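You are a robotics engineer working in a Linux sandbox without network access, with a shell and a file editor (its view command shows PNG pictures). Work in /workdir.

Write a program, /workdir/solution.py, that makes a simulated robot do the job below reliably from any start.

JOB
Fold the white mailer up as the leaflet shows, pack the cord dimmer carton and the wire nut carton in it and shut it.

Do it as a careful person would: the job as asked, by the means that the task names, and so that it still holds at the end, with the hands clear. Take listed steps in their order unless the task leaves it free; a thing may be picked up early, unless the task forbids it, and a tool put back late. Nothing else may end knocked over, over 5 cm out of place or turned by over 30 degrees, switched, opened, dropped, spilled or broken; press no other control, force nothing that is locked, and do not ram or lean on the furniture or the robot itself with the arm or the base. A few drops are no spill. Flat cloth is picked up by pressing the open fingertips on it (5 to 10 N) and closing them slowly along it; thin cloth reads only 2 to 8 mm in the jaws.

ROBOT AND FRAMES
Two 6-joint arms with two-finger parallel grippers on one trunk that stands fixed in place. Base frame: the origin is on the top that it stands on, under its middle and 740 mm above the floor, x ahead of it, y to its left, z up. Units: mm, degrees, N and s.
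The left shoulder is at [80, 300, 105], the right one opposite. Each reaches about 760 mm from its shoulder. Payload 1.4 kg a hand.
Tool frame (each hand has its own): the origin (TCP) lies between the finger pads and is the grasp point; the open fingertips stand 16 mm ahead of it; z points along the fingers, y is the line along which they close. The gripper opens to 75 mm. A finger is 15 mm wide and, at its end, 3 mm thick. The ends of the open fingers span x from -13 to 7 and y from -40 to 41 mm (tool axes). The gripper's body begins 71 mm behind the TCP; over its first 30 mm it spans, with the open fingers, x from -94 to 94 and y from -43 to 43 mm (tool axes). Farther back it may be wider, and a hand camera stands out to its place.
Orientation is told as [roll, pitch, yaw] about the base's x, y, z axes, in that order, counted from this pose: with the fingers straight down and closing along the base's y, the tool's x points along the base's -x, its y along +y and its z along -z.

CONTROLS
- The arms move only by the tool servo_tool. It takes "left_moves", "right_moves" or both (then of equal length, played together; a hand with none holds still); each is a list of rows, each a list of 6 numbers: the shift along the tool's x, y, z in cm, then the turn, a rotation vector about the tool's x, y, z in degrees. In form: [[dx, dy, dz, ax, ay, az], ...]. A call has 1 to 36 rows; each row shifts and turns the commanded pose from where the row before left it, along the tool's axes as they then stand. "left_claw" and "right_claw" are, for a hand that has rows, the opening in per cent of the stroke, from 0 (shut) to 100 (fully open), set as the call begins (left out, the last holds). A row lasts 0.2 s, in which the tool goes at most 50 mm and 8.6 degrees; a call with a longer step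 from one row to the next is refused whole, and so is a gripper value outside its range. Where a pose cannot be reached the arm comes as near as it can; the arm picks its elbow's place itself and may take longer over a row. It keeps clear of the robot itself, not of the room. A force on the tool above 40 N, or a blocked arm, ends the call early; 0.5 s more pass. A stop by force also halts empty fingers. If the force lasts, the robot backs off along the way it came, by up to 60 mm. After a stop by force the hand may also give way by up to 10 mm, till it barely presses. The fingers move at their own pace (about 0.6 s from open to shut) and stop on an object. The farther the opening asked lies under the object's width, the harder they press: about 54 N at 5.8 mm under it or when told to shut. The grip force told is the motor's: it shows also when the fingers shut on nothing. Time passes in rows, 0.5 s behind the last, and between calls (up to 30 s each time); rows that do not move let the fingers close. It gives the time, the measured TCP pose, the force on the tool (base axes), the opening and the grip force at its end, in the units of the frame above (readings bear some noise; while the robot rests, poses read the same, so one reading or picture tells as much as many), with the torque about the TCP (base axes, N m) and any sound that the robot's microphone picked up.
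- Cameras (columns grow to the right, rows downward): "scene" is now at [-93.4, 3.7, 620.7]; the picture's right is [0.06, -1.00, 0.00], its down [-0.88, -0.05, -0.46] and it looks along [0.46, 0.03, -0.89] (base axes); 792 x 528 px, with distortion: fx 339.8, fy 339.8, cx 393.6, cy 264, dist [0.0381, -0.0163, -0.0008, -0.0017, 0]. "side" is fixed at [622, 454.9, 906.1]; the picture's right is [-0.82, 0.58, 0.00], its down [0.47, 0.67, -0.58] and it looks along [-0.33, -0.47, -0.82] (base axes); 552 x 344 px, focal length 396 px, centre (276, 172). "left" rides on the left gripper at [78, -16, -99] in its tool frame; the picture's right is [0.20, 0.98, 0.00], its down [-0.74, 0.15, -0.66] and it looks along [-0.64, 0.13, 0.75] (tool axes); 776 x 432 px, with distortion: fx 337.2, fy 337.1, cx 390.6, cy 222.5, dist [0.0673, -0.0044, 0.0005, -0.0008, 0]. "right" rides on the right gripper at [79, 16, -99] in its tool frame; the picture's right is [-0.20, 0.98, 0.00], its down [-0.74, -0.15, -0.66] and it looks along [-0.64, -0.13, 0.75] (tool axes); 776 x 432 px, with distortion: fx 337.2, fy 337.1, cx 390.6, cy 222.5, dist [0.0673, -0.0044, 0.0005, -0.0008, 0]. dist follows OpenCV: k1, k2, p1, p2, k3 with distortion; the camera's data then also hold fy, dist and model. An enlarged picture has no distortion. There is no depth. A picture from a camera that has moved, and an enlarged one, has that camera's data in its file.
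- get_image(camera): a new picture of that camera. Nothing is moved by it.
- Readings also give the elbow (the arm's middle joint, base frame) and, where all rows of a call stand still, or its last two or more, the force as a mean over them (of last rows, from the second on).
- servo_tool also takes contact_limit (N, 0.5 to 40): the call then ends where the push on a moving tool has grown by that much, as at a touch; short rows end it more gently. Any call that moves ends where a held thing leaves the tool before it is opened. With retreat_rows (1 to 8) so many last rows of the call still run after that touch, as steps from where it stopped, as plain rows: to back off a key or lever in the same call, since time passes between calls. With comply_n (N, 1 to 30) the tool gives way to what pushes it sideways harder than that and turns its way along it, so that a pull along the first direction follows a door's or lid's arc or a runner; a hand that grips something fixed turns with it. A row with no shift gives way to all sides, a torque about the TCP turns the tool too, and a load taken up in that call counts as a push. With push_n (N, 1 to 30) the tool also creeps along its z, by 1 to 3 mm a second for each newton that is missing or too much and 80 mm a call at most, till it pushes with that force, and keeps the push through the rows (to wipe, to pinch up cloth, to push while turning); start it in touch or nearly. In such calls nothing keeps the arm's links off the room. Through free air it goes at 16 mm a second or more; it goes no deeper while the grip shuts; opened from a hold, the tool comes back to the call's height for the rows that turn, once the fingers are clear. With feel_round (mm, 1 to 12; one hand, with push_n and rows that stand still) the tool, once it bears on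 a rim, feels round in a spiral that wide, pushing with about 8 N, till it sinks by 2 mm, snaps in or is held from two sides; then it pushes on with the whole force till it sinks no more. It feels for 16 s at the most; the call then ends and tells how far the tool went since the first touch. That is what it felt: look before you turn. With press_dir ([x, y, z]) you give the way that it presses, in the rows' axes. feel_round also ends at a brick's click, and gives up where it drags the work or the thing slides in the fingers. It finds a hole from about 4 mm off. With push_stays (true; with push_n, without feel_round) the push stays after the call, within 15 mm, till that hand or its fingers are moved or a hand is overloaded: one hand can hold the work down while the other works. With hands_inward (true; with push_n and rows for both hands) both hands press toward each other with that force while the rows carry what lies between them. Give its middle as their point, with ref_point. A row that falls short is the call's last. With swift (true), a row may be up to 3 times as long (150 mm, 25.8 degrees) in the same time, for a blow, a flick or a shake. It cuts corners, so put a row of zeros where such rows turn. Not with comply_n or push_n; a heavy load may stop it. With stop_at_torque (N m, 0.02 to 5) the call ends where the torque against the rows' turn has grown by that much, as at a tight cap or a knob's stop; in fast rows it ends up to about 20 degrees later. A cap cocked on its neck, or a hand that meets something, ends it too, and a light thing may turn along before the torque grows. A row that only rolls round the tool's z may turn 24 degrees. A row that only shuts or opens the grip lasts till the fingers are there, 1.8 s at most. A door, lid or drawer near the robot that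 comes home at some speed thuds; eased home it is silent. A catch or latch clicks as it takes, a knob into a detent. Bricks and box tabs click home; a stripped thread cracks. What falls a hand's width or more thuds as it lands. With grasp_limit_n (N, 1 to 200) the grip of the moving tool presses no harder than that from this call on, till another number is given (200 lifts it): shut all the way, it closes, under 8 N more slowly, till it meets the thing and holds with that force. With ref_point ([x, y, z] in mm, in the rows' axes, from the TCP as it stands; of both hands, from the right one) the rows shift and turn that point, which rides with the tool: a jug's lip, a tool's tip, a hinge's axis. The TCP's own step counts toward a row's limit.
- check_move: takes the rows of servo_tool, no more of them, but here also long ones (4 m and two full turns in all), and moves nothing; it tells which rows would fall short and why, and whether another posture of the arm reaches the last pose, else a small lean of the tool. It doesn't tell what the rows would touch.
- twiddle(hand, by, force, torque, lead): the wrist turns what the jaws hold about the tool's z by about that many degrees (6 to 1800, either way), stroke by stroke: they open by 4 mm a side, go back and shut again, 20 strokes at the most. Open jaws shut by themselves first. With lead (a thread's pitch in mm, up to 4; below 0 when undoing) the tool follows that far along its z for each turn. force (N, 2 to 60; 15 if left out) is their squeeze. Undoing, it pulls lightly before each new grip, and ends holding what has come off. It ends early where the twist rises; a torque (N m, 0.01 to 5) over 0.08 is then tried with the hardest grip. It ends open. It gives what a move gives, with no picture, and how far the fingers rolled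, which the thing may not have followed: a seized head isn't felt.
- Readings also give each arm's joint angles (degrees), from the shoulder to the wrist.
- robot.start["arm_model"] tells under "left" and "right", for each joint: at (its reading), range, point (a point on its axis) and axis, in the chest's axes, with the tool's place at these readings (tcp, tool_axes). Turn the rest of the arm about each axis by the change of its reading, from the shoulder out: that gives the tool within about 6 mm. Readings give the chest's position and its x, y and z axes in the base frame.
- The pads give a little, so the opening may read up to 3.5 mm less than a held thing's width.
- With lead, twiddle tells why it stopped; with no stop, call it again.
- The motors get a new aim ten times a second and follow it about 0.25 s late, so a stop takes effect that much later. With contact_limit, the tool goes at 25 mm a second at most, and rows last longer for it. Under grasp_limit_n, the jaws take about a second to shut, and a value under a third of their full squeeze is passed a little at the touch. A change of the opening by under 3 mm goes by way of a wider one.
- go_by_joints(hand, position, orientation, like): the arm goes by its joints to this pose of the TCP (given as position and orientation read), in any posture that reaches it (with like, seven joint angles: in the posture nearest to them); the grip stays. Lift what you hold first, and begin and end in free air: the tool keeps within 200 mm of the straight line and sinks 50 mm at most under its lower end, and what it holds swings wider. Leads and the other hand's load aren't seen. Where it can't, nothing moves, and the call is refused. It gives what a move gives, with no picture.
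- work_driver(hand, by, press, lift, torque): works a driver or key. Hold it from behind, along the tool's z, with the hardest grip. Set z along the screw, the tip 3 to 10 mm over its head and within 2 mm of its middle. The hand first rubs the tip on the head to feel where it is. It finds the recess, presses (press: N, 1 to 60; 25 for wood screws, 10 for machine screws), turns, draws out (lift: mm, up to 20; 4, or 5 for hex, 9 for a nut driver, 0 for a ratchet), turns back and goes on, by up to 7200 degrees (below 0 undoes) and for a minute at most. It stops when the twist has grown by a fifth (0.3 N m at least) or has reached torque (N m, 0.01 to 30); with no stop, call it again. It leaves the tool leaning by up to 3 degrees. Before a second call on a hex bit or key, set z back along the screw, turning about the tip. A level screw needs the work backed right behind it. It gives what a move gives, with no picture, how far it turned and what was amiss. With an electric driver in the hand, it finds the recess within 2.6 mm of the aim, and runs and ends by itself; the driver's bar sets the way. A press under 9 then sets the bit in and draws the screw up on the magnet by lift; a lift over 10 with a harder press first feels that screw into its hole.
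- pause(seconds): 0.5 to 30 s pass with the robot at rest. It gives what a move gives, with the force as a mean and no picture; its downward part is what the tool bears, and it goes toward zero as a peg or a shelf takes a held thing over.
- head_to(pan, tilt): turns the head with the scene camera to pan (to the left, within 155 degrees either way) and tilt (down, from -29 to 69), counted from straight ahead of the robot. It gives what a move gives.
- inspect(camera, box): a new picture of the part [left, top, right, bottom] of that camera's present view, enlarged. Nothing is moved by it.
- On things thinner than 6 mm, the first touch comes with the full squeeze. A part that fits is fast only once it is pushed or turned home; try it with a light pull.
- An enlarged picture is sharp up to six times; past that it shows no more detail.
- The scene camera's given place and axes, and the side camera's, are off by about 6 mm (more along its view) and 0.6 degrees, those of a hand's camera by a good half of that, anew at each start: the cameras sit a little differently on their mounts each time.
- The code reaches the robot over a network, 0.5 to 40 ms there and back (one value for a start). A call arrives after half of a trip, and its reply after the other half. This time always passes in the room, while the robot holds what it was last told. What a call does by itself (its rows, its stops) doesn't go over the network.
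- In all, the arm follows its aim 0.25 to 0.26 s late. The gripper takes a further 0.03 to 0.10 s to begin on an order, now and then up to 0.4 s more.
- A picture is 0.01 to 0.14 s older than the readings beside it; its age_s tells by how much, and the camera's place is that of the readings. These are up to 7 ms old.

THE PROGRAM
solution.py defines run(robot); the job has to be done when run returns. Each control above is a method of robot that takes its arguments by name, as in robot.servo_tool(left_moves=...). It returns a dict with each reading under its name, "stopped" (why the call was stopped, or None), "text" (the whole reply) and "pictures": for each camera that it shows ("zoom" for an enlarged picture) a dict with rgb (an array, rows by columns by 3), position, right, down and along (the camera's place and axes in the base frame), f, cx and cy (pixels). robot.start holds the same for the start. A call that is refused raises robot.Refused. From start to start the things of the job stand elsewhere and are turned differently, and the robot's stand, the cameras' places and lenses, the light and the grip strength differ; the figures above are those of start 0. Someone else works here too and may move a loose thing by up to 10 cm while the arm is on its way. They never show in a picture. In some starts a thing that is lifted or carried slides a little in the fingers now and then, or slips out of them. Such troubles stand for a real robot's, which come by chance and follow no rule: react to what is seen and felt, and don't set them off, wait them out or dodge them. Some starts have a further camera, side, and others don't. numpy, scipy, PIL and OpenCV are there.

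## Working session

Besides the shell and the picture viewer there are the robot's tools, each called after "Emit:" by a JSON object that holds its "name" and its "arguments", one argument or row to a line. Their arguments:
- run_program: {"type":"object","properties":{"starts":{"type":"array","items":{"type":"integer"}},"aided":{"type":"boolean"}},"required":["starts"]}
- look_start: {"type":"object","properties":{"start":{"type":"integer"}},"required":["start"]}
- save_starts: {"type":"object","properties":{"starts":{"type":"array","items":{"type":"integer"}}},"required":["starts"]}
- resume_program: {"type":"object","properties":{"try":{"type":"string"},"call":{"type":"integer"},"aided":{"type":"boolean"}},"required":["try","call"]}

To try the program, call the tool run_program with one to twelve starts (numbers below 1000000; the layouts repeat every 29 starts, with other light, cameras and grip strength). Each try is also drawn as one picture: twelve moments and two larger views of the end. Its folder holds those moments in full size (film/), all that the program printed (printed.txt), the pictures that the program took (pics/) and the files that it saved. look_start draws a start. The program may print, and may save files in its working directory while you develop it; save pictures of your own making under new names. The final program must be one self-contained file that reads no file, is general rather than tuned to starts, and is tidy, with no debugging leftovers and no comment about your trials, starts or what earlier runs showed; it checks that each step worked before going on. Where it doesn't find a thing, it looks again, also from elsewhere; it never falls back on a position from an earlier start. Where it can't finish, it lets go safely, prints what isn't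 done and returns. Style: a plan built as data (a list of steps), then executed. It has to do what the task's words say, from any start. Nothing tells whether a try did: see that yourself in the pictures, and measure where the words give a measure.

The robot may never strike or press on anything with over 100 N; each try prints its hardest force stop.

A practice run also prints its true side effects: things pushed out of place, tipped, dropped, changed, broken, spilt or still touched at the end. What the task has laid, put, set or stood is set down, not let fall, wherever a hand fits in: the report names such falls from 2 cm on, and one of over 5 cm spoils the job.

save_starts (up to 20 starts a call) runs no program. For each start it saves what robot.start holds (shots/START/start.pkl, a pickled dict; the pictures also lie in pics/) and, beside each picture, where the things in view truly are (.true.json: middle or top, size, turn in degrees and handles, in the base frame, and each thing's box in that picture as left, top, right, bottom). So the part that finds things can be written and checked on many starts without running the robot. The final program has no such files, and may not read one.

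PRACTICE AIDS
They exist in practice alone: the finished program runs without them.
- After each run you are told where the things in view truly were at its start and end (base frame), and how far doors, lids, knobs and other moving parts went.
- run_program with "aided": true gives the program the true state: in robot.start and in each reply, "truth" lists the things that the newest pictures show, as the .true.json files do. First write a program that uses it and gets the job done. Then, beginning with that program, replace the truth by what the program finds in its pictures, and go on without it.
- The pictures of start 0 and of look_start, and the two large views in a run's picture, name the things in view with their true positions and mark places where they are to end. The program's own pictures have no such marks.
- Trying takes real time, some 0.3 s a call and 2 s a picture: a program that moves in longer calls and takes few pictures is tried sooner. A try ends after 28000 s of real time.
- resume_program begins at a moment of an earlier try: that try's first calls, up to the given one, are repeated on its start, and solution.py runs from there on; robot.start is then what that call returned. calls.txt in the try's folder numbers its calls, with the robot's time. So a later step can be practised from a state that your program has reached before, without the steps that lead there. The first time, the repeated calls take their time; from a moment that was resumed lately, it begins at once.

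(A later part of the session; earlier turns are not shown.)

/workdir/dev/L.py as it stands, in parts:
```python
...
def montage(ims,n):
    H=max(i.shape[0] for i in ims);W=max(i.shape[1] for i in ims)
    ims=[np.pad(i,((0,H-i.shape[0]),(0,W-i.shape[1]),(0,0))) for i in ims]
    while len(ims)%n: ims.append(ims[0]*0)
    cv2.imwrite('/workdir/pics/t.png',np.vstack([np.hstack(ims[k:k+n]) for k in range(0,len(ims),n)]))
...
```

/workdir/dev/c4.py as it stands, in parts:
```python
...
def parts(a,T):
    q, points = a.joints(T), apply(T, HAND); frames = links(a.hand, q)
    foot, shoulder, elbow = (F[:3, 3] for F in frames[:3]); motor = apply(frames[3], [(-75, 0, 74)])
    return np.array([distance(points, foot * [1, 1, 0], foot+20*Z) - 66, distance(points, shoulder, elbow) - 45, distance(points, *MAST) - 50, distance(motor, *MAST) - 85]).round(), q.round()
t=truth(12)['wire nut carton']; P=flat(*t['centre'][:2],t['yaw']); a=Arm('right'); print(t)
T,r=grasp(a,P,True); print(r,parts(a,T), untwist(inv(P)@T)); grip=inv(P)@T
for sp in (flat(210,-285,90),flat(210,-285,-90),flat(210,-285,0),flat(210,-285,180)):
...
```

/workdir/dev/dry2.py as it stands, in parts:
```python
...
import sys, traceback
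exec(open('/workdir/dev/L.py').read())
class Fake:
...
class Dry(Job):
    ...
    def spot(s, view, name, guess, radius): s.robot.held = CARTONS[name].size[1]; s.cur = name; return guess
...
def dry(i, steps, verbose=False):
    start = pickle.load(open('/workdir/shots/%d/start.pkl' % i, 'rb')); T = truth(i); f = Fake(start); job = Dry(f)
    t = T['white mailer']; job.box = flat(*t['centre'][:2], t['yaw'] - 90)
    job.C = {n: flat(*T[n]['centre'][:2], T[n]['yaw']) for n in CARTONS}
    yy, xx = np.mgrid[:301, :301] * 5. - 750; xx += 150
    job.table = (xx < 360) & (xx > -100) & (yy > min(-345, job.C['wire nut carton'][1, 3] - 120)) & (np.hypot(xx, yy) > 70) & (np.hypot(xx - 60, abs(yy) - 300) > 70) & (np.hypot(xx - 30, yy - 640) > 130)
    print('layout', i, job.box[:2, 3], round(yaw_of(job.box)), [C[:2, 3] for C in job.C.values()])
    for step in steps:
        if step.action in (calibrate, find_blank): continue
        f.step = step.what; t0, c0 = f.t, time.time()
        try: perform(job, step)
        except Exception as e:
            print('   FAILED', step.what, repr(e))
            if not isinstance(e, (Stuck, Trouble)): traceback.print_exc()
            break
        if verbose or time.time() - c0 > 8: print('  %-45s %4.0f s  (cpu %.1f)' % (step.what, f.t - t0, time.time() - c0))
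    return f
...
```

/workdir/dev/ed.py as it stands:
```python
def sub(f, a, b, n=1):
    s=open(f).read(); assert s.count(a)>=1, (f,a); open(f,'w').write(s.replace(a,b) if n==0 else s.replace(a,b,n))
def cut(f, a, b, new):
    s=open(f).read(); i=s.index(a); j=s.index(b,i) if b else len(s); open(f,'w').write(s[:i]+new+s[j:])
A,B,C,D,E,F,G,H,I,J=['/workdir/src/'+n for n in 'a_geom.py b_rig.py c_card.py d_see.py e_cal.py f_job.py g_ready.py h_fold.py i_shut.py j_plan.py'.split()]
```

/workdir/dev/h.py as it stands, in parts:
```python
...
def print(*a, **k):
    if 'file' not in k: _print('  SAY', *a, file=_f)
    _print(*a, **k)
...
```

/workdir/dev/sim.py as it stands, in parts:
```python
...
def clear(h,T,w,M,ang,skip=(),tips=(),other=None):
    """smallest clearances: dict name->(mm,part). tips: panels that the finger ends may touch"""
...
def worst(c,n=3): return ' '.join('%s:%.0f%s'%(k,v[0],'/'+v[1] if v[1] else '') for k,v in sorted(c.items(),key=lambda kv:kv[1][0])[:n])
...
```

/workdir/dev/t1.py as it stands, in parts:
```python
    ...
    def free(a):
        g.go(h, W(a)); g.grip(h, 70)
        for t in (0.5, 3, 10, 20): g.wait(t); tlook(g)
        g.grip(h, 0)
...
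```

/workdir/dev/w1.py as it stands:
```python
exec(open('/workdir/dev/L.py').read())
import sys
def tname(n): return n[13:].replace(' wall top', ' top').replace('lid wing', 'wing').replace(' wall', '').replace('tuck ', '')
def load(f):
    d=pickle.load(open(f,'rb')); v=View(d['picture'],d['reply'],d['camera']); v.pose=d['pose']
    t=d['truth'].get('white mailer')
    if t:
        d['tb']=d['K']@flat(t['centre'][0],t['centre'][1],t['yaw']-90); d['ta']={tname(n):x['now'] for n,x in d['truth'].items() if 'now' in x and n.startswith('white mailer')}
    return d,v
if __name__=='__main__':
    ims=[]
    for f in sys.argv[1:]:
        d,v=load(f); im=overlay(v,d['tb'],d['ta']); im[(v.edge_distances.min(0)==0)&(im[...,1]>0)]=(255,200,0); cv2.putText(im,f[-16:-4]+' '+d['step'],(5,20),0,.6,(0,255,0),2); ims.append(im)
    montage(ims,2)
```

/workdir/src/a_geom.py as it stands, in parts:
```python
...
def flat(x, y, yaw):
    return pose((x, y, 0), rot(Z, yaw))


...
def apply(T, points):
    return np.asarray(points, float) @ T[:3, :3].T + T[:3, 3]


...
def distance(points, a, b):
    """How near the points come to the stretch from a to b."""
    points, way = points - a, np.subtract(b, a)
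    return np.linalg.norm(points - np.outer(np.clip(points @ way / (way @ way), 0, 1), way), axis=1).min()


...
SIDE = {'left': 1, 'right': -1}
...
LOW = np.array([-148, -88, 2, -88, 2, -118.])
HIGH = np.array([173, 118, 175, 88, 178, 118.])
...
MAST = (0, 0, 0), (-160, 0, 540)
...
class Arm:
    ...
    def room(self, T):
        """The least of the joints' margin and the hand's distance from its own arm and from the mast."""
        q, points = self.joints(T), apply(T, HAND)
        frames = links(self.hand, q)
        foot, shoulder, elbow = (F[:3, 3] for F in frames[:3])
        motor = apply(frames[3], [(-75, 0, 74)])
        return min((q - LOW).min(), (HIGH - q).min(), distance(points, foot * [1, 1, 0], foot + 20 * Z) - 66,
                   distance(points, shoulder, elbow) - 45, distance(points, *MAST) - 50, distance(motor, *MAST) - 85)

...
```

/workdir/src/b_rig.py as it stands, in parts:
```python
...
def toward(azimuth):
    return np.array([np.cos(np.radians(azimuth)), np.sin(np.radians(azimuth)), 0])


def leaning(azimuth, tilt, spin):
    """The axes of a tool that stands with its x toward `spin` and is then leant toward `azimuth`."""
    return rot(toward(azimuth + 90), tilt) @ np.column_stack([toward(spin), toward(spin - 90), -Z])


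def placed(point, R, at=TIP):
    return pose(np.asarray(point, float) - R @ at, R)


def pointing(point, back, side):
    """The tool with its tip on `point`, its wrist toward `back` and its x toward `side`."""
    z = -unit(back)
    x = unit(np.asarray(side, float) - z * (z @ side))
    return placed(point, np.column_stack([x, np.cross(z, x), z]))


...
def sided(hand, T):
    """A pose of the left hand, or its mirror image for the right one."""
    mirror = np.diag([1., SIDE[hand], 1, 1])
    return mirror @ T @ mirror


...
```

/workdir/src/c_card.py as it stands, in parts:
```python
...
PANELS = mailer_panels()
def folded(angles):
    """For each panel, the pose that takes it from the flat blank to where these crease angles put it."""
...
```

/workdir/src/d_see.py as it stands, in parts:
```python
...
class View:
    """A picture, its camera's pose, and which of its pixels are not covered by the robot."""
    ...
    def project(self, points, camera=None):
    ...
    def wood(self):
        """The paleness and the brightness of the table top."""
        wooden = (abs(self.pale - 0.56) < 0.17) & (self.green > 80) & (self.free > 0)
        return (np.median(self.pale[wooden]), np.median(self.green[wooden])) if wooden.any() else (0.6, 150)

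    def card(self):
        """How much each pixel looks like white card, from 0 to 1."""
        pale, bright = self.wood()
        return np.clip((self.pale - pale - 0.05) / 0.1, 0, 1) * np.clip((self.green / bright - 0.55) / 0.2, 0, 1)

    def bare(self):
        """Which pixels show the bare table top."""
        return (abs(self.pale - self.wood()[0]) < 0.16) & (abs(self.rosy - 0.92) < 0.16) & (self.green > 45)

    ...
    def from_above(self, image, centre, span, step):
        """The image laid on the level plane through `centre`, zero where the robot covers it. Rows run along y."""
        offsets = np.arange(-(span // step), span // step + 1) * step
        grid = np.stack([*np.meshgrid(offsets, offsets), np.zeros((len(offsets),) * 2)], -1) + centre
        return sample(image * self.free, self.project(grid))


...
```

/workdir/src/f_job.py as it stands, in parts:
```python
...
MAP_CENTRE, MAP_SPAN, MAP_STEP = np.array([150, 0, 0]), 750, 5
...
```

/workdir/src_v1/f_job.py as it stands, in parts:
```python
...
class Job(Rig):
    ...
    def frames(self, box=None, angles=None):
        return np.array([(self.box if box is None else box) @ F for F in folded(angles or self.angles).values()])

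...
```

```bash
cd /workdir && grep -A70 "STEP 17" runs/069_start46/log.txt | cut -c1-230; grep -E "LOOK|STEP" runs/069_start46/log.txt | cut -c1-200
```

```text
STEP 17 pack the wire nut carton t=591.7
 595.9 job.reach({hand: raised(place @ grip,  r [ 27 422  60] lag[3 0 0] F1 w74.9 M(291 1 2 -180 t0) riin=88 rito=91 rifrea=89 riou=90 ribaea=89 fr=85 lefrea=89 lein=89 ba=85 leto=90 leou=90 lebaea=89
  SPOT right wire (array([ 255., -421.,    0.]), 0) (array([ 250., -418.,    9.]), -1.0)
 597.5 job.go(hand, raised(place @ grip, 35), r [ 26 423   5] lag[2 0 0] F1 w74.9 M(291 1 2 -180 t0) 
 600.2 job.grip(hand, 0, 22)                  r [ 26 422   5] lag[ 2 -1  0] F1 w47.2 M(291 1 2 -180 t0) 
   MOVED wire nut carton [261.0, -420.0, 9.0] [275.0, -247.0, 34.0] 89.0 1
 603.4 job.play({hand: [lifted] + job.arm[han r [ 12 249  29] lag[ 0 -1 -1] F1 w47.2 M(291 1 2 -180 t0) 
   MOVED wire nut carton [275.0, -247.0, 34.0] [284.0, 2.0, 56.0] 89.0 0
 607.9 job.go(hand, beside, over, raised(insi r [ 5  0 51] lag[3 0 1] F1 w47.2 M(291 1 2 -180 t0) 
   MOVED wire nut carton [284.0, 2.0, 56.0] [285.0, 2.0, 31.0] 89.0 0
 609.0 job.go(hand, raised(inside, -1), mm=12 r [ 4 -1 26] lag[ 2 -1  1] F1 w47.2 M(291 1 2 -180 t0) 
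 610.3 job.grip(hand, job.width(hand) + 6)    r [ 4  0 25] lag[2 0 0] F1 w53.0 M(291 1 2 -180 t0) 
 613.2 job.go(hand, raised(inside, 45 - heigh r [ 14 249  87] lag[ 2 -1  0] F1 w53.0 M(291 1 2 -180 t0) 
 615.0 job.park()                             r [ 10 302 150] lag[1 0 0] F2 w53.0 M(291 1 2 -180 t0) 
  LOOK cpu2.6 box(278.3 2.2 -179.9) err(0.4 0.5 -0.1) 
STEP 18 fold the wings of the lid t=615.0
 620.2 job.reach({h: backed(wing(h, 0), 45) f l [ -69 -142  146] lag[-2  1  0] F1 w36.3 r [-67 144 146] lag[ 0  1 -1] F2 w35.9 M(291 1 2 -180 t0) riin=88 rito=91 rifrea=89 riou=90 ribaea=89 fr=85 lefrea=89 lein=89 ba=85 leto=90 le
 622.2 job.go_both({h: wing(h, 0) for h in SI l [ -67 -104  122] lag[-2  1  0] F1 w36.3 r [-63 107 122] lag[2 2 0] F2 w35.9 M(291 1 2 -180 t0) 
 623.7 both(lambda h: [wing(h, 0)] * 3, 0)    l [ -66 -104  121] lag[-1  1 -1] F1 w2.0 r [-63 107 121] lag[ 2  2 -1] F1 w2.0 M(290 2 2 -182 t0) 
 625.6 both(lambda h: [wing(h, a) for a in np l [-46 -97 122] lag[-1  0 -2] F2 w2.0 r [-43  97 123] lag[ 2  0 -1] F1 w2.0 M(292 2 2 -181 t0) riwi=44 lewi=46
 628.1 job.play({hand: [wing(hand, a) for a i l [-41 -70 125] lag[-3 -1  0] F3 w2.0 M(292 3 2 -181 t0) lewi=107
 634.6 job.wait(6)                            M(292 3 2 -181 t0) 
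 636.9 job.play({hand: [wing(hand, a) for a i l [-47 -97 123] lag[-2  0  0] F2 w2.0 M(292 4 2 -182 t0) lewi=47
 639.2 job.play({hand: [wing(hand, a) for a i r [-36  67 124] lag[ 2 -2  0] F0 w2.0 M(292 4 2 -181 t0) riwi=105
 645.7 job.wait(6)                            M(292 4 2 -181 t0) 
 648.1 job.play({hand: [wing(hand, a) for a i r [-42  97 124] lag[3 0 0] F1 w2.0 M(292 4 2 -181 t0) riwi=44
 649.0 job.go_both({h: wing(h, 52) for h in S l [-43 -95 124] lag[ 0 -1  0] F2 w2.0 r [-41  94 124] lag[2 0 0] F2 w2.0 M(292 2 2 -180 t0) riwi=52 lewi=52
 650.1 both(lambda h: [wing(h, 52)] * 2, 30)  l [-44 -94 124] lag[-1  0  0] F1 w30.0 r [-41  94 125] lag[2 0 1] F1 w30.0 M(292 2 2 -180 t0) 
 651.0 job.go_both({h: backed(wing(h, 52), 50 l [ -14 -119  154] lag[-2  1 -1] F1 w30.0 r [-12 119 154] lag[ 1 -1 -1] F1 w30.0 M(292 2 2 -180 t0) 
 654.0 job.travel({h: astride(h, 135) for h i l [ -65 -134  121] lag[-1  1 -1] F0 w74.9 r [-64 135 122] lag[1 0 1] F1 w74.9 M(292 2 2 -180 t0) 
 656.4 job.go_both({h: astride(h, 52) for h i l [-66 -52 121] lag[-1  0 -1] F2 w74.9 r [-63  51 122] lag[ 2 -1  0] F2 w74.9 M(298 -7 2 -178 t0) riwi=120 lewi=119
   MOVED cord dimmer carton [296.0, -5.0, 12.0] [309.0, -28.0, 12.0] 91.0 0
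   MOVED wire nut carton [291.0, -5.0, 30.0] [306.0, -27.0, 30.0] 89.0 0
 657.9 both(lambda h: [astride(h, 52)] * 3, 0 l [-64 -52 121] lag[ 0  0 -1] F1 w0.0 r [-64  51 122] lag[ 1 -1  0] F2 w43.3 M(308 -33 2 -176 t0) riwi=72 lewi=81
   MOVED cord dimmer carton [309.0, -28.0, 12.0] [304.0, -108.0, 13.0] 92.0 1
   MOVED wire nut carton [306.0, -27.0, 30.0] [301.0, -107.0, 31.0] 90.0 1
 660.2 both(lambda h: line(astride(h, 52), as l [ -66 -134  122] lag[-1  1  0] F1 w21.8 r [-63 133 123] lag[ 2 -2  1] F3 w42.9 M(304 -113 3 -175 t1) lewi=64
   MOVED cord dimmer carton [304.0, -108.0, 13.0] [279.0, -112.0, 12.0] 86.0 0
   MOVED wire nut carton [301.0, -107.0, 31.0] [277.0, -110.0, 30.0] 85.0 0
   TEXT stopped in row 4 (right hand): the held thing left the tool; the commanded pose is now the measured one
   MOVED cord dimmer carton [279.0, -112.0, 12.0] [258.0, -191.0, 21.0] 76.0 10
   MOVED wire nut carton [277.0, -110.0, 30.0] [253.0, -189.0, 38.0] 74.0 10
 664.3 job.park()                             l [  11 -298  150] lag[3 0 0] F2 w21.8 r [ 10 302 148] lag[ 1 -1 -2] F1 w21.8 M(258 -195 10 -190 t10) riwi=24 li=3
   MOVED cord dimmer carton [258.0, -191.0, 20.0] [251.0, -271.0, 12.0] 64.0 0
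   MOVED wire nut carton [252.0, -189.0, 38.0] [249.0, -269.0, 30.0] 62.0 0
 673.6 self.park(45)                          l [ 149 -627  151] lag[1 0 1] F1 w21.8 r [ -5 256 152] lag[0 0 2] F2 w21.4 M(250 -275 2 -202 t0) riwi=43
   MOVED cord dimmer carton [251.0, -271.0, 12.0] [265.0, -198.0, 12.0] 73.0 0
   MOVED wire nut carton [249.0, -269.0, 30.0] [262.0, -197.0, 30.0] 71.0 0
 684.4 self.park()                            l [   9 -298  148] lag[ 1  0 -2] F1 w21.8 r [  6 306 150] lag[-3  4  0] F1 w21.4 M(265 -200 2 -193 t0) riwi=76
 685.1 ANCHOR                                 r [  8 304 151] lag[-1  2  1] F2 w21.4 M(264 -198 2 -193 t0) 
  SAY fold the wings of the lid: the mailer is not seen; trying again
  LOOK cpu7.0 box(252.6 -196.7 166.9) err(-0.4 1.2 -0.3) 
 698.2 job.reach({hand: backed(T, 50)}, {hand l [ 136 -175  456] lag[-1 -1  0] F1 w32.0 M(264 -197 2 -194 t0) 
   TEXT left hand out of reach, approached as far as the arm can: row 16 (row 16: the arm would meet the other arm; short by 28.0 mm and 7.0 degrees)
 704.1 job.go(hand, T)                        l [ 64 -42  86] lag[0 0 0] F2 w32.0 M(263 -197 2 -194 t0) 
 705.1 self.go(hand, T, width=max(self.width( l [ 64 -42  86] lag[0 0 0] F1 w40.2 M(263 -197 2 -194 t0) 
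   TEXT left hand out of reach, approached as far as the arm can: row 4 (row 4: the arm would meet the other arm; short by 12.0 mm and 0.0 degrees)
 706.4 self.go(hand, next((way for way in way l [ 72 -51 127] lag[0 0 0] F1 w40.2 M(263 -197 2 -194 t0) 
 708.0 ANCHOR                                 l [  96 -488  150] lag[1 0 0] F2 w40.2 M(264 -196 2 -194 t0) 
  SAY fold the wings of the lid: an arm fell short of its pose; trying again
  LOOK cpu2.4 box(252.4 -195.5 166.8) err(-0.3 1.0 0.7) 
 716.4 job.reach({hand: backed(T, 50)}, {hand l [ 136 -175  456] lag[-1 -2  0] F2 w32.0 M(264 -196 2 -194 t0) riwi=73
   TEXT left hand out of reach, approached as far as the arm can: row 16 (row 16: the arm would meet the other arm; short by 27.0 mm and 7.0 degrees)
 722.0 job.go(hand, T)                        l [ 63 -42  84] lag[0 0 0] F1 w32.0 M(264 -196 2 -194 t0) 
 722.7 self.go(hand, T, width=max(self.width( l [ 63 -43  82] lag[ 0 -1 -2] F2 w40.2 M(264 -196 2 -194 t0) 
   TEXT left hand out of reach, approached as far as the arm can: row 4 (row 4: the arm would meet the other arm; short by 9.0 mm and 0.0 degrees)
 724.0 self.go(hand, next((way for way in way l [ 71 -51 127] lag[0 0 0] F1 w40.2 M(264 -196 2 -194 t0) 
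 725.6 ANCHOR                                 l [  97 -487  150] lag[1 0 0] F1 w40.2 M(264 -195 2 -194 t0) 
  EXC Stuck(Trouble('an arm fell short of its pose')) 
  SAY Stopped: an arm fell short of its pose.
Not done: fold the wings of the lid; fold the flap; shut the lid.
STEP 0 find the flat mailer t=0.0
STEP 1 check the arms against the cameras t=5.7
  LOOK cpu1.9 box(246.3 73.6 -19.6) err(-0.0 -0.0 0.0) 
  LOOK cpu1.8 box(236.3 73.7 -19.4) err(0.0 0.0 0.0) 
STEP 2 make room by the cord dimmer carton t=64.8
STEP 3 make room by the wire nut carton t=76.2
STEP 4 draw the blank between the hands t=95.9
  LOOK cpu1.9 box(237.1 76.6 -19.3) err(0.0 0.0 0.0) 
  LOOK cpu1.8 box(275.5 2.7 25.2) err(-0.0 0.0 0.0) 
STEP 5 check the arms at the place of work t=118.5
  LOOK cpu1.1 box(275.4 2.8 25.2) err(0.0 -0.0 0.0) 
  LOOK cpu1.4 box(275.8 2.7 25.2) err(0.0 -0.0 0.0) 
STEP 6 break the crease of the front wall t=182.0
  LOOK cpu2.1 box(275.7 2.6 25.2) err(-0.1 -0.0 -0.0) 
STEP 7 raise the front wall and the back wall t=211.1
  LOOK cpu2.8 box(308.3 -13.2 0.4) err(0.4 0.1 0.2) 
STEP 8 turn the box round t=274.6
  LOOK cpu3.5 box(287.0 0.1 -179.9) err(-0.2 0.6 -0.1) 
STEP 9 stand the front wall upright t=304.9
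  LOOK cpu4.5 box(287.4 0.2 179.9) err(0.4 0.5 -0.2) 
STEP 10 fold the left back ear in t=337.6
  LOOK cpu2.0 box(287.6 0.3 179.9) err(0.2 0.4 -0.3) 
STEP 11 fold the left front ear in t=372.9
  LOOK cpu3.0 box(282.4 0.3 -178.7) err(0.4 0.4 0.1) 
STEP 12 fold the right back ear in t=406.0
  LOOK cpu2.1 box(282.4 0.1 -178.7) err(0.4 0.5 0.1) 
STEP 13 fold the right front ear in t=438.6
  LOOK cpu2.5 box(277.6 0.6 179.9) err(0.2 0.0 -0.3) 
STEP 14 roll the left side wall in t=471.6
  LOOK cpu3.7 box(275.4 0.3 179.4) err(0.4 0.3 0.3) 
STEP 15 roll the right side wall in t=517.4
  LOOK cpu5.3 box(278.4 2.2 -179.9) err(0.4 0.5 -0.1) 
STEP 16 pack the cord dimmer carton t=564.2
  LOOK cpu1.7 box(278.3 2.2 -179.9) err(0.5 0.5 -0.1) 
STEP 17 pack the wire nut carton t=591.7
  LOOK cpu2.6 box(278.3 2.2 -179.9) err(0.4 0.5 -0.1) 
STEP 18 fold the wings of the lid t=615.0
  LOOK cpu7.0 box(252.6 -196.7 166.9) err(-0.4 1.2 -0.3) 
  LOOK cpu2.4 box(252.4 -195.5 166.8) err(-0.3 1.0 0.7) 
```

```bash
cd /workdir && for r in 069_start45 069_start51 066_start0 066_start13; do echo $r; grep -A40 "STEP 18" runs/$r/log.txt | grep -v MOVED | sed -n '/backed(wing(h, 52)/,/LOOK/p' | cut -c1-200; done; sed -n 1,60p dev/sim.py
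```

```text
069_start45
 710.3 job.go_both({h: backed(wing(h, 52), 50 l [  -9 -119  152] lag[ 0  1 -1] F1 w30.0 r [ -8 120 153] lag[ 0  0 -1] F1 w30.0 M(269 -3 2 -181 t0) 
 713.4 job.travel({h: astride(h, 135) for h i l [ -62 -134  121] lag[ 0  1 -2] F1 w74.4 r [-61 135 121] lag[ 0  0 -1] F1 w74.4 M(269 -3 2 -181 t0) 
 715.7 job.go_both({h: astride(h, 52) for h i l [-60 -52 121] lag[ 2  0 -1] F1 w74.4 r [-61  52 121] lag[ 0  0 -1] F2 w74.4 M(270 -3 2 -181 t0) riwi=130 lewi=128
 717.5 both(lambda h: [astride(h, 52)] * 3, 0 l [-60 -51 122] lag[2 1 0] F2 w5.4 r [-60  52 122] lag[ 1  0 -1] F3 w5.6 M(273 -3 2 -181 t1) riwi=172 lewi=172
 719.8 both(lambda h: line(astride(h, 52), as l [ -60 -134  121] lag[ 1  1 -1] F1 w22.4 r [-60 135 120] lag[ 1  0 -2] F2 w21.6 M(280 -4 2 -181 t0) riwi=91 lewi=91
 722.8 job.park()                             l [   4 -301  150] lag[-1  2  0] F1 w22.4 r [ -7 296 150] lag[ 0 -1  0] F1 w21.6 M(280 -4 2 -181 t0) 
  LOOK cpu4.2 box(277.4 -4.6 178.7) err(0.2 0.4 -0.0) lebaea=87/89
069_start51
 667.4 job.go_both({h: backed(wing(h, 52), 50 l [  -9 -121  153] lag[-1 -1 -1] F1 w30.0 r [ -8 120 153] lag[ 1  0 -1] F1 w30.0 M(284 5 2 -182 t0) 
 670.3 job.travel({h: astride(h, 135) for h i l [ -62 -136  122] lag[ 0 -1  0] F1 w74.5 r [-61 136 121] lag[ 0  1 -1] F2 w74.5 M(284 5 2 -182 t0) 
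 672.7 job.go_both({h: astride(h, 52) for h i l [-62 -52 122] lag[-1  0  0] F1 w74.5 r [-61  54 122] lag[ 1  2 -1] F3 w74.5 M(284 6 2 -182 t0) lewi=128 riwi=124
 674.5 both(lambda h: [astride(h, 52)] * 3, 0 l [-62 -52 123] lag[-1  0  0] F3 w5.3 r [-61  53 121] lag[ 0  1 -1] F3 w5.3 M(285 3 2 -181 t0) lewi=172 riwi=172
 676.8 both(lambda h: line(astride(h, 52), as l [ -61 -135  123] lag[0 0 0] F1 w22.0 r [-60 136 122] lag[ 1  1 -1] F2 w22.4 M(292 -4 2 -182 t0) lewi=92 riwi=92
 679.9 job.park()                             l [   8 -297  151] lag[0 0 1] F1 w22.0 r [  1 304 150] lag[1 1 0] F1 w22.4 M(292 -4 2 -182 t0) 
  LOOK cpu2.5 box(284.6 -5.5 178.2) err(0.4 0.7 0.1) lebaea=86/89
066_start0
 625.6 job.go_both({h: backed(wing(h, 52), 50 l [  -5 -122  152] lag[ 3 -2 -2] F1 w30.2 r [ -9 121 154] lag[-1  1  0] F1 w30.2 M(268 -4 2 -180 t0) 
 628.5 job.travel({h: astride(h, 135) for h i l [ -59 -135  122] lag[2 0 0] F1 w75.0 r [-62 138 122] lag[-1  3  0] F1 w75.0 M(268 -4 2 -180 t0) 
 630.9 job.go_both({h: astride(h, 52) for h i l [-58 -52 122] lag[3 0 0] F1 w75.0 r [-61  55 122] lag[-1  3  0] F2 w75.0 M(269 -4 2 -180 t0) lewi=128 riwi=126
 632.8 both(lambda h: [astride(h, 52)] * 3, 0 l [-57 -52 122] lag[4 0 0] F4 w5.3 r [-60  54 122] lag[0 2 0] F4 w5.3 M(270 -4 2 -180 t0) lewi=172 riwi=172
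 635.6 both(lambda h: line(astride(h, 52), as l [ -59 -134  123] lag[2 1 1] F1 w21.6 r [-62 136 122] lag[-1  1  0] F1 w21.6 M(277 -1 2 -180 t0) lewi=92 riwi=92
 638.5 job.park()                             l [   6 -300  152] lag[1 1 2] F1 w21.6 r [-10 299 151] lag[-3  1  1] F1 w21.6 M(277 -1 2 -180 t0) 
  LOOK cpu1.4 box(277.7 -0.3 179.8) err(0.1 1.0 -0.2) 
066_start13
 624.0 job.go_both({h: backed(wing(h, 52), 50 l [  -9 -122  153] lag[ 0 -2 -1] F1 w29.9 r [ -9 120 153] lag[ 1  0 -1] F1 w29.9 M(283 1 2 -178 t0) 
 627.0 job.travel({h: astride(h, 135) for h i l [ -62 -135  123] lag[-1  0  1] F1 w74.9 r [-62 135 121] lag[ 0  0 -1] F0 w74.9 M(283 1 2 -178 t0) 
 629.3 job.go_both({h: astride(h, 52) for h i l [-61 -53 121] lag[ 1 -1 -1] F2 w74.9 r [-63  52 120] lag[-1  0 -2] F1 w74.9 M(285 0 2 -178 t0) riwi=127 lewi=126
 631.2 both(lambda h: [astride(h, 52)] * 3, 0 l [-61 -52 121] lag[ 1  0 -1] F3 w5.4 r [-62  52 121] lag[ 0  0 -1] F3 w5.4 M(284 1 2 -179 t0) riwi=172 lewi=172
 633.6 both(lambda h: line(astride(h, 52), as l [ -60 -136  121] lag[ 2 -1 -1] F2 w21.6 r [-61 133 122] lag[ 1 -2  0] F1 w21.6 M(291 3 2 -179 t0) riwi=92 lewi=92
 636.4 job.park()                             l [   7 -299  151] lag[-1  2  1] F1 w21.6 r [  7 298 147] lag[ 0 -1 -3] F1 w21.6 M(291 3 2 -179 t0) 
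  LOOK cpu2.3 box(288.0 1.4 -179.2) err(-0.0 -0.3 0.1) lein=81/90 leto=98/89 lebaea=86/89
for f in ('a_geom','b_rig','c_card'): exec(open('/workdir/src/%s.py'%f).read())
from scipy.spatial import ConvexHull, cKDTree
import itertools
np.set_printoptions(precision=1,suppress=True,linewidth=170)
def box(x0,x1,y0,y1,z0,z1): return np.array(list(itertools.product((x0,x1),(y0,y1),(z0,z1))),float)
def cyl(a,b,r,n=10):
    a,b=np.array(a,float),np.array(b,float); t=unit(b-a); u=unit(np.cross(t,[.3,.5,.81])); v=np.cross(t,u)
    return np.array([p+r*(np.cos(k)*u+np.sin(k)*v) for p in (a,b) for k in np.arange(n)*2*np.pi/n])
FING=[[(7,16,2),(-4,16,2),(7,-12,7),(-29,-12,7)],[(7,-12,7),(-29,-12,7),(7,-42,17),(-56,-42,17)],[(7,-42,17),(-56,-42,17),(7,-60,26),(-96,-58,26)]]
def parts(h,w):
    P={}
    for s,n in ((1,'f+'),(-1,'f-')):
        for k,F in enumerate(FING): P[n+str(k)]=np.array([(x,s*(w/2+y),z) for x,z,t in F for y in (0,t)],float)
    P['body']=box(-96,7,-43,43,-90,-62); P['wrist']=cyl((-44,0,-90),(-44,0,-195),31)
    cy=-16*SIDE[h]; P['stalk']=cyl((0,0,-105),(80,cy,-108),7,6); P['cam']=cyl((74,cy+1,-95),(94,cy-3,-118),17,8)
    return P
def sample(V,d):
    H=ConvexHull(V); out=[]
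    for s in H.simplices:
        a,b,c=V[s]; n=int(max(np.linalg.norm(b-a),np.linalg.norm(c-a),np.linalg.norm(c-b))/d)+1
        out+=[a+(b-a)*i/n+(c-a)*j/n for i in range(n+1) for j in range(n+1-i)]
    out=np.array(out); _,i=np.unique(np.round(out/(d*.8)),axis=0,return_index=True)
    return np.vstack([V,out[i]])
_c={}
def cloud(h,w):
    k=(h,round(w))
    if k not in _c:
        P=parts(h,w); S={n:sample(V,3.5 if n[-1]=='0' else 7) for n,V in P.items()}
        _c[k]=(np.vstack(list(S.values())),np.array([n for n,v in S.items() for _ in v]))
    return _c[k]
def armpts(h,T):
    F=links(h,joints_for(h,T)); o=[f[:3,3] for f in F]
    return np.vstack([np.linspace(o[1],o[2],10),np.linspace(o[2],o[3],10),np.linspace(o[3],o[4],4),apply(F[3],np.linspace((0,0,74),(-75,0,80),5)),apply(F[3],np.linspace((-40,0,20),(-60,0,-20),2))])
PL={}
for n,(_,_,_,o) in PANELS.items():
    o=np.array(o,float); E=ConvexHull(o).equations; PL[n]=E
def pdist(n,F,P):
    q=apply(inv(F),P); d=(q[:,:2]@PL[n][:,:2].T+PL[n][:,2]).max(1); z=abs(q[:,2]-1.5)-1.5
    return np.where((d>0)&(z>0),np.hypot(d,z),np.maximum(d,z))
def clear(h,T,w,M,ang,skip=(),tips=(),other=None):
    """smallest clearances: dict name->(mm,part). tips: panels that the finger ends may touch"""
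    P,N=cloud(h,w); tipm=(P[:,2]>-13); P=apply(T,P); out={}; A=armpts(h,T)
    for n,F in folded(ang).items():
        if n in skip: continue
        d=pdist(n,M@F,P)
        if n in tips: d=d+tipm*50
        i=d.argmin(); out[n]=(d[i],N[i]); da=pdist(n,M@F,A).min()-36
        if da<d[i]: out[n]=(da,'arm')
    z=P[:,2]+tipm*50; i=z.argmin(); out['table']=(z[i],N[i])
    Q=np.vstack([P,A]); r=np.r_[np.zeros(len(P)),np.full(len(A),36)]
    out['mast']=((np.hypot(Q[:,0]+np.maximum(Q[:,2]-60,0)*.15,Q[:,1])-np.where(Q[:,2]<90,50,22)-r).min()-15,'')
    out['joints']=(Arm(h).margin(T),'')
    if other is not None:
        oh='left' if h=='right' else 'right'; P2=apply(other[0],cloud(oh,other[1])[0][::2]); A2=armpts(oh,other[0])
        t=cKDTree(P2); out['hand']=(min(t.query(P[::3])[0].min(),t.query(A)[0].min()-36,cKDTree(P).query(A2)[0].min()-36,cKDTree(A).query(A2)[0].min()-80)-10,'')
    return out
def worst(c,n=3): return ' '.join('%s:%.0f%s'%(k,v[0],'/'+v[1] if v[1] else '') for k,v in sorted(c.items(),key=lambda kv:kv[1][0])[:n])
def shapes(M,ang,hands):
    S=[]
    for n,F in folded(ang).items():
```

```bash
cd /workdir && cat > dev/u4.py <<'E'
import sys; argv=sys.argv; __name__='x'; exec(open('/workdir/dev/w1.py').read())
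ims=[]
fs=sorted(glob.glob('runs/069_start36/views/*spot.pkl'))
for f in fs:
    d,v=load(f)
    if d['camera']=='left' and d['step'].startswith('pack'):
        im=v.rgb[...,::-1].astype('u1').copy()
        for z,c in ((0,(0,255,0)),(20,(0,0,255))):
            P=[(25,200,z),(95,200,z),(95,400,z),(25,400,z)]; P=np.vstack([np.linspace(P[k],P[(k+1)%4],20) for k in range(4)])
            cv2.polylines(im,[v.project(P).astype('i4')],True,c)
        ims.append(im)
s=pickle.load(open('shots/0/start.pkl','rb')); v=View(s['pictures']['scene'],s); v.free[:]=1
im=np.dstack([v.from_above(v.rgb[...,c],np.array([60,-300,10]),200,1) for c in (2,1,0)]).astype('u1'); ims=ims[:3]+[im]
montage(ims,2)
E
python3 dev/u4.py
```

```text
(no output)
```

View /workdir/pics/t.png

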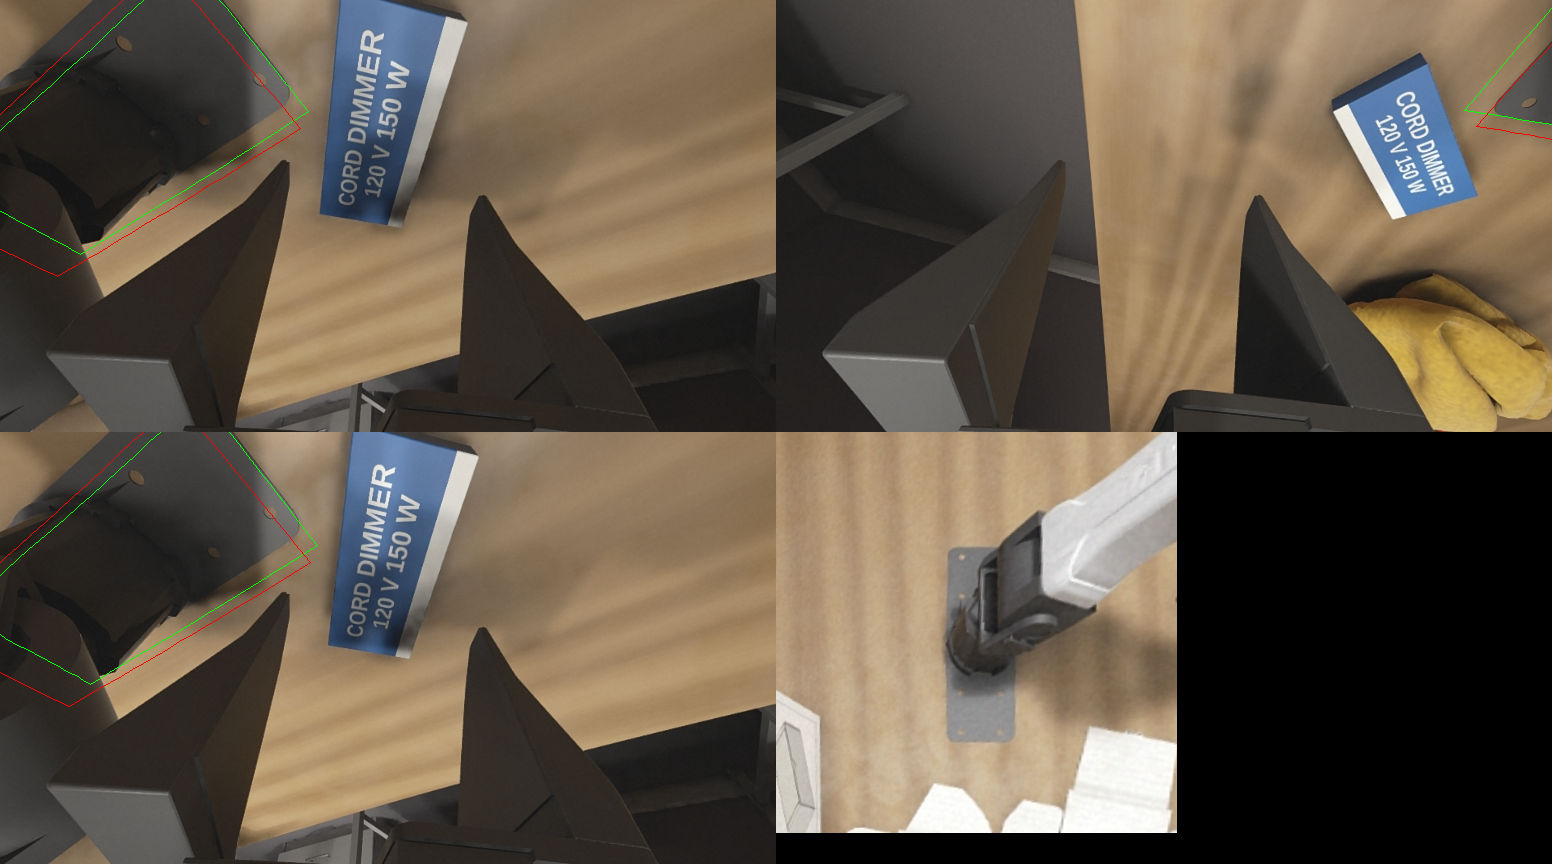

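```bash
cd /workdir
cat > /tmp/e.py <<'E'
exec(open('/workdir/dev/sim.py').read())
M=flat(285,0,180); H=flat(0,0,180)
base={'front':86,'back':85}
for h in SIDE: base.update({h+' front ear':89,h+' back ear':89,h+' outer':90,h+' top':90,h+' inner':89})
on=lambda h,T: M@H@sided(h,T)
def astride(hand,y,lean=85): return on(hand, H@folded({'back':lean})['back'] @ pointing((-172.5, -y, 1.5), toward(252), toward(342)))
for w in (45,63,92):
  for x,tilt,spin in ((0,35,180),(-15,35,180),(0,45,180),(-15,45,180),(0,35,0),(-15,35,0)):
    ang={**base,'left wing':w,'right wing':w}
    o=[]
    for y,z in ((111,95),(86,66)):
        T=on('right',placed((x,y,z),leaning(90,tilt,spin),(1.5,1.5,16)))
        o.append(worst(clear('right',T,0,M,ang,skip=[n for n in PANELS if n.split()[-1] in('outer','top','inner','ear')],other=(astride('left',52),75)),3))
    print(w,x,tilt,spin,o)
E
python3 /tmp/e.py
```

```text
45 0 35 180 ['right wing:2/f+0 joints:36 lid:42/body', 'right wing:-1/f+2 lid:17/body flap:22/body']
45 -15 35 180 ['right wing:7/f+1 joints:36 lid:42/body', 'right wing:-1/f+2 lid:17/body flap:22/body']
45 0 45 180 ['right wing:4/f+0 joints:41 back:55/f-0', 'right wing:-1/f+1 lid:33/body back:33/f+1']
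45 -15 45 180 ['right wing:12/f+1 joints:42 front:45/f-0', 'right wing:-1/f+1 lid:33/body front:34/f-0']
45 0 35 0 ['joints:-32 right wing:17/f-0 front:54/f+0', 'joints:-26 right wing:17/f-1 front:33/f+1']
45 -15 35 0 ['joints:-30 right wing:31/f-0 front:44/f+0', 'joints:-23 front:23/f+0 right wing:31/f-1']
63 0 35 180 ['right wing:12/f+0 joints:36 lid:42/body', 'right wing:-1/f+1 lid:17/body flap:22/body']
63 -15 35 180 ['right wing:15/f+0 joints:36 lid:42/body', 'right wing:-1/f+1 lid:17/body flap:22/body']
63 0 45 180 ['right wing:14/f+0 joints:41 back:55/f-0', 'right wing:3/f+0 lid:33/body back:33/f+1']
63 -15 45 180 ['right wing:17/f+0 joints:42 front:45/f-0', 'right wing:4/f+1 lid:33/body front:34/f-0']
63 0 35 0 ['joints:-32 right wing:17/f-0 front:54/f+0', 'joints:-26 right wing:8/f-1 front:33/f+1']
63 -15 35 0 ['joints:-30 right wing:27/f-0 front:44/f+0', 'joints:-23 right wing:22/f-1 front:23/f+0']
92 0 35 180 ['right wing:33/f+0 joints:36 lid:42/body', 'right wing:14/f+0 lid:17/body flap:22/body']
92 -15 35 180 ['joints:36 right wing:38/f+0 lid:42/body', 'right wing:16/body lid:17/body flap:22/body']
92 0 45 180 ['right wing:33/f+0 joints:41 back:55/f-0', 'right wing:17/f+0 lid:33/body back:33/f+1']
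92 -15 45 180 ['right wing:39/f+0 joints:42 front:45/f-0', 'right wing:23/f+0 lid:33/body front:34/f-0']
92 0 35 0 ['joints:-32 right wing:35/f-0 front:54/f+0', 'joints:-26 right wing:23/body front:33/f+1']
92 -15 35 0 ['joints:-30 right wing:41/f-0 front:44/f+0', 'joints:-23 front:23/f+0 right wing:28/body']
```

Emit:
{"name": "save_starts", "arguments": {
  "starts": [64,65,67,77,84,93,94,96,106,113,122,123,125,135,142,151,152,154,164,171]
}}

```text
shots/64: start.pkl, pics/000_scene.true.json, pics/000_right.true.json, pics/000_left.true.json, pics/000_side.true.json
shots/65: start.pkl, pics/000_scene.true.json, pics/000_right.true.json, pics/000_left.true.json, pics/000_side.true.json
shots/67: start.pkl, pics/000_scene.true.json, pics/000_right.true.json, pics/000_left.true.json, pics/000_side.true.json
shots/77: start.pkl, pics/000_scene.true.json, pics/000_right.true.json, pics/000_left.true.json, pics/000_side.true.json
shots/84: start.pkl, pics/000_scene.true.json, pics/000_right.true.json, pics/000_left.true.json, pics/000_side.true.json
shots/93: start.pkl, pics/000_scene.true.json, pics/000_right.true.json, pics/000_left.true.json, pics/000_side.true.json
shots/94: start.pkl, pics/000_scene.true.json, pics/000_right.true.json, pics/000_left.true.json, pics/000_side.true.json
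shots/96: start.pkl, pics/000_scene.true.json, pics/000_right.true.json, pics/000_left.true.json, pics/000_side.true.json
shots/106: start.pkl, pics/000_scene.true.json, pics/000_right.true.json, pics/000_left.true.json, pics/000_side.true.json
shots/113: start.pkl, pics/000_scene.true.json, pics/000_right.true.json, pics/000_left.true.json, pics/000_side.true.json
shots/122: start.pkl, pics/000_scene.true.json, pics/000_right.true.json, pics/000_left.true.json, pics/000_side.true.json
shots/123: start.pkl, pics/000_scene.true.json, pics/000_right.true.json, pics/000_left.true.json, pics/000_side.true.json
shots/125: start.pkl, pics/000_scene.true.json, pics/000_right.true.json, pics/000_left.true.json, pics/000_side.true.json
shots/135: start.pkl, pics/000_scene.true.json, pics/000_right.true.json, pics/000_left.true.json, pics/000_side.true.json
shots/142: start.pkl, pics/000_scene.true.json, pics/000_right.true.json, pics/000_left.true.json, pics/000_side.true.json
shots/151: start.pkl, pics/000_scene.true.json, pics/000_right.true.json, pics/000_left.true.json, pics/000_side.true.json
shots/152: start.pkl, pics/000_scene.true.json, pics/000_right.true.json, pics/000_left.true.json, pics/000_side.true.json
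shots/154: start.pkl, pics/000_scene.true.json, pics/000_right.true.json, pics/000_left.true.json, pics/000_side.true.json
shots/164: start.pkl, pics/000_scene.true.json, pics/000_right.true.json, pics/000_left.true.json, pics/000_side.true.json
shots/171: start.pkl, pics/000_scene.true.json, pics/000_right.true.json, pics/000_left.true.json, pics/000_side.true.json
```

```bash
cd /workdir && cat > /tmp/e.py <<'E'
exec(open('/workdir/dev/ed.py').read())
# base plate
sub(A,'''        """The least of the joints' margin and the hand's distance from its own arm and from the mast."""''','''        """The least of the joints' margin and the hand's distance from its own arm, its base plate and the mast."""''')
sub(A,'''        motor = apply(frames[3], [(-75, 0, 74)])
        return min((q - LOW).min(), (HIGH - q).min(), distance(points, foot * [1, 1, 0], foot + 20 * Z) - 66,
                   distance(points, shoulder, elbow) - 45, distance(points, *MAST) - 50, distance(motor, *MAST) - 85)''',
'''        motor = apply(frames[3], [(-75, 0, 74)])
        plate = np.linalg.norm(np.maximum(abs(points - foot * [1, 1, 0]) - (35, 100, 3), 0), axis=1).min()
        return min((q - LOW).min(), (HIGH - q).min(), distance(points, foot * [1, 1, 0], foot + 20 * Z) - 66, plate - 10,
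                   distance(points, shoulder, elbow) - 45, distance(points, *MAST) - 50, distance(motor, *MAST) - 85)''')
# bare
sub(D,'''        return (abs(self.pale - self.wood()[0]) < 0.16) & (abs(self.rosy - 0.92) < 0.16) & (self.green > 45)''',
'''        pale, bright = self.wood()
        brown = self.green * (1 - self.pale) > 0.45 * bright * (1 - pale)
        return brown & (abs(self.pale - pale) < 0.16) & (abs(self.rosy - 0.92) < 0.16)''')
E
python3 /tmp/e.py; cat > dev/u2.py <<'E'
exec(open('/workdir/dev/L.py').read())
ims=[]
for i in [0,1,2,4,5,6,7,9,13,19,20,21,22,26,28,64,65,67,77,84,93,94,96,106,113,122,123,125,135,142,151,152,154,164,171]:
    s=pickle.load(open('shots/%d/start.pkl'%i,'rb')); v=View(s['pictures']['scene'],s)
    M=v.from_above(v.bare(),MAP_CENTRE,MAP_SPAN,MAP_STEP)>.5
    im=np.ascontiguousarray((M*255).astype('u1')[::-1].T[::-1]); im=cv2.cvtColor(im[20:220],cv2.COLOR_GRAY2BGR); cv2.putText(im,str(i),(5,20),0,.6,(0,255,0),2); ims.append(im)
montage(ims,5)
E
python3 dev/u2.py
```

```text
(no output)
```

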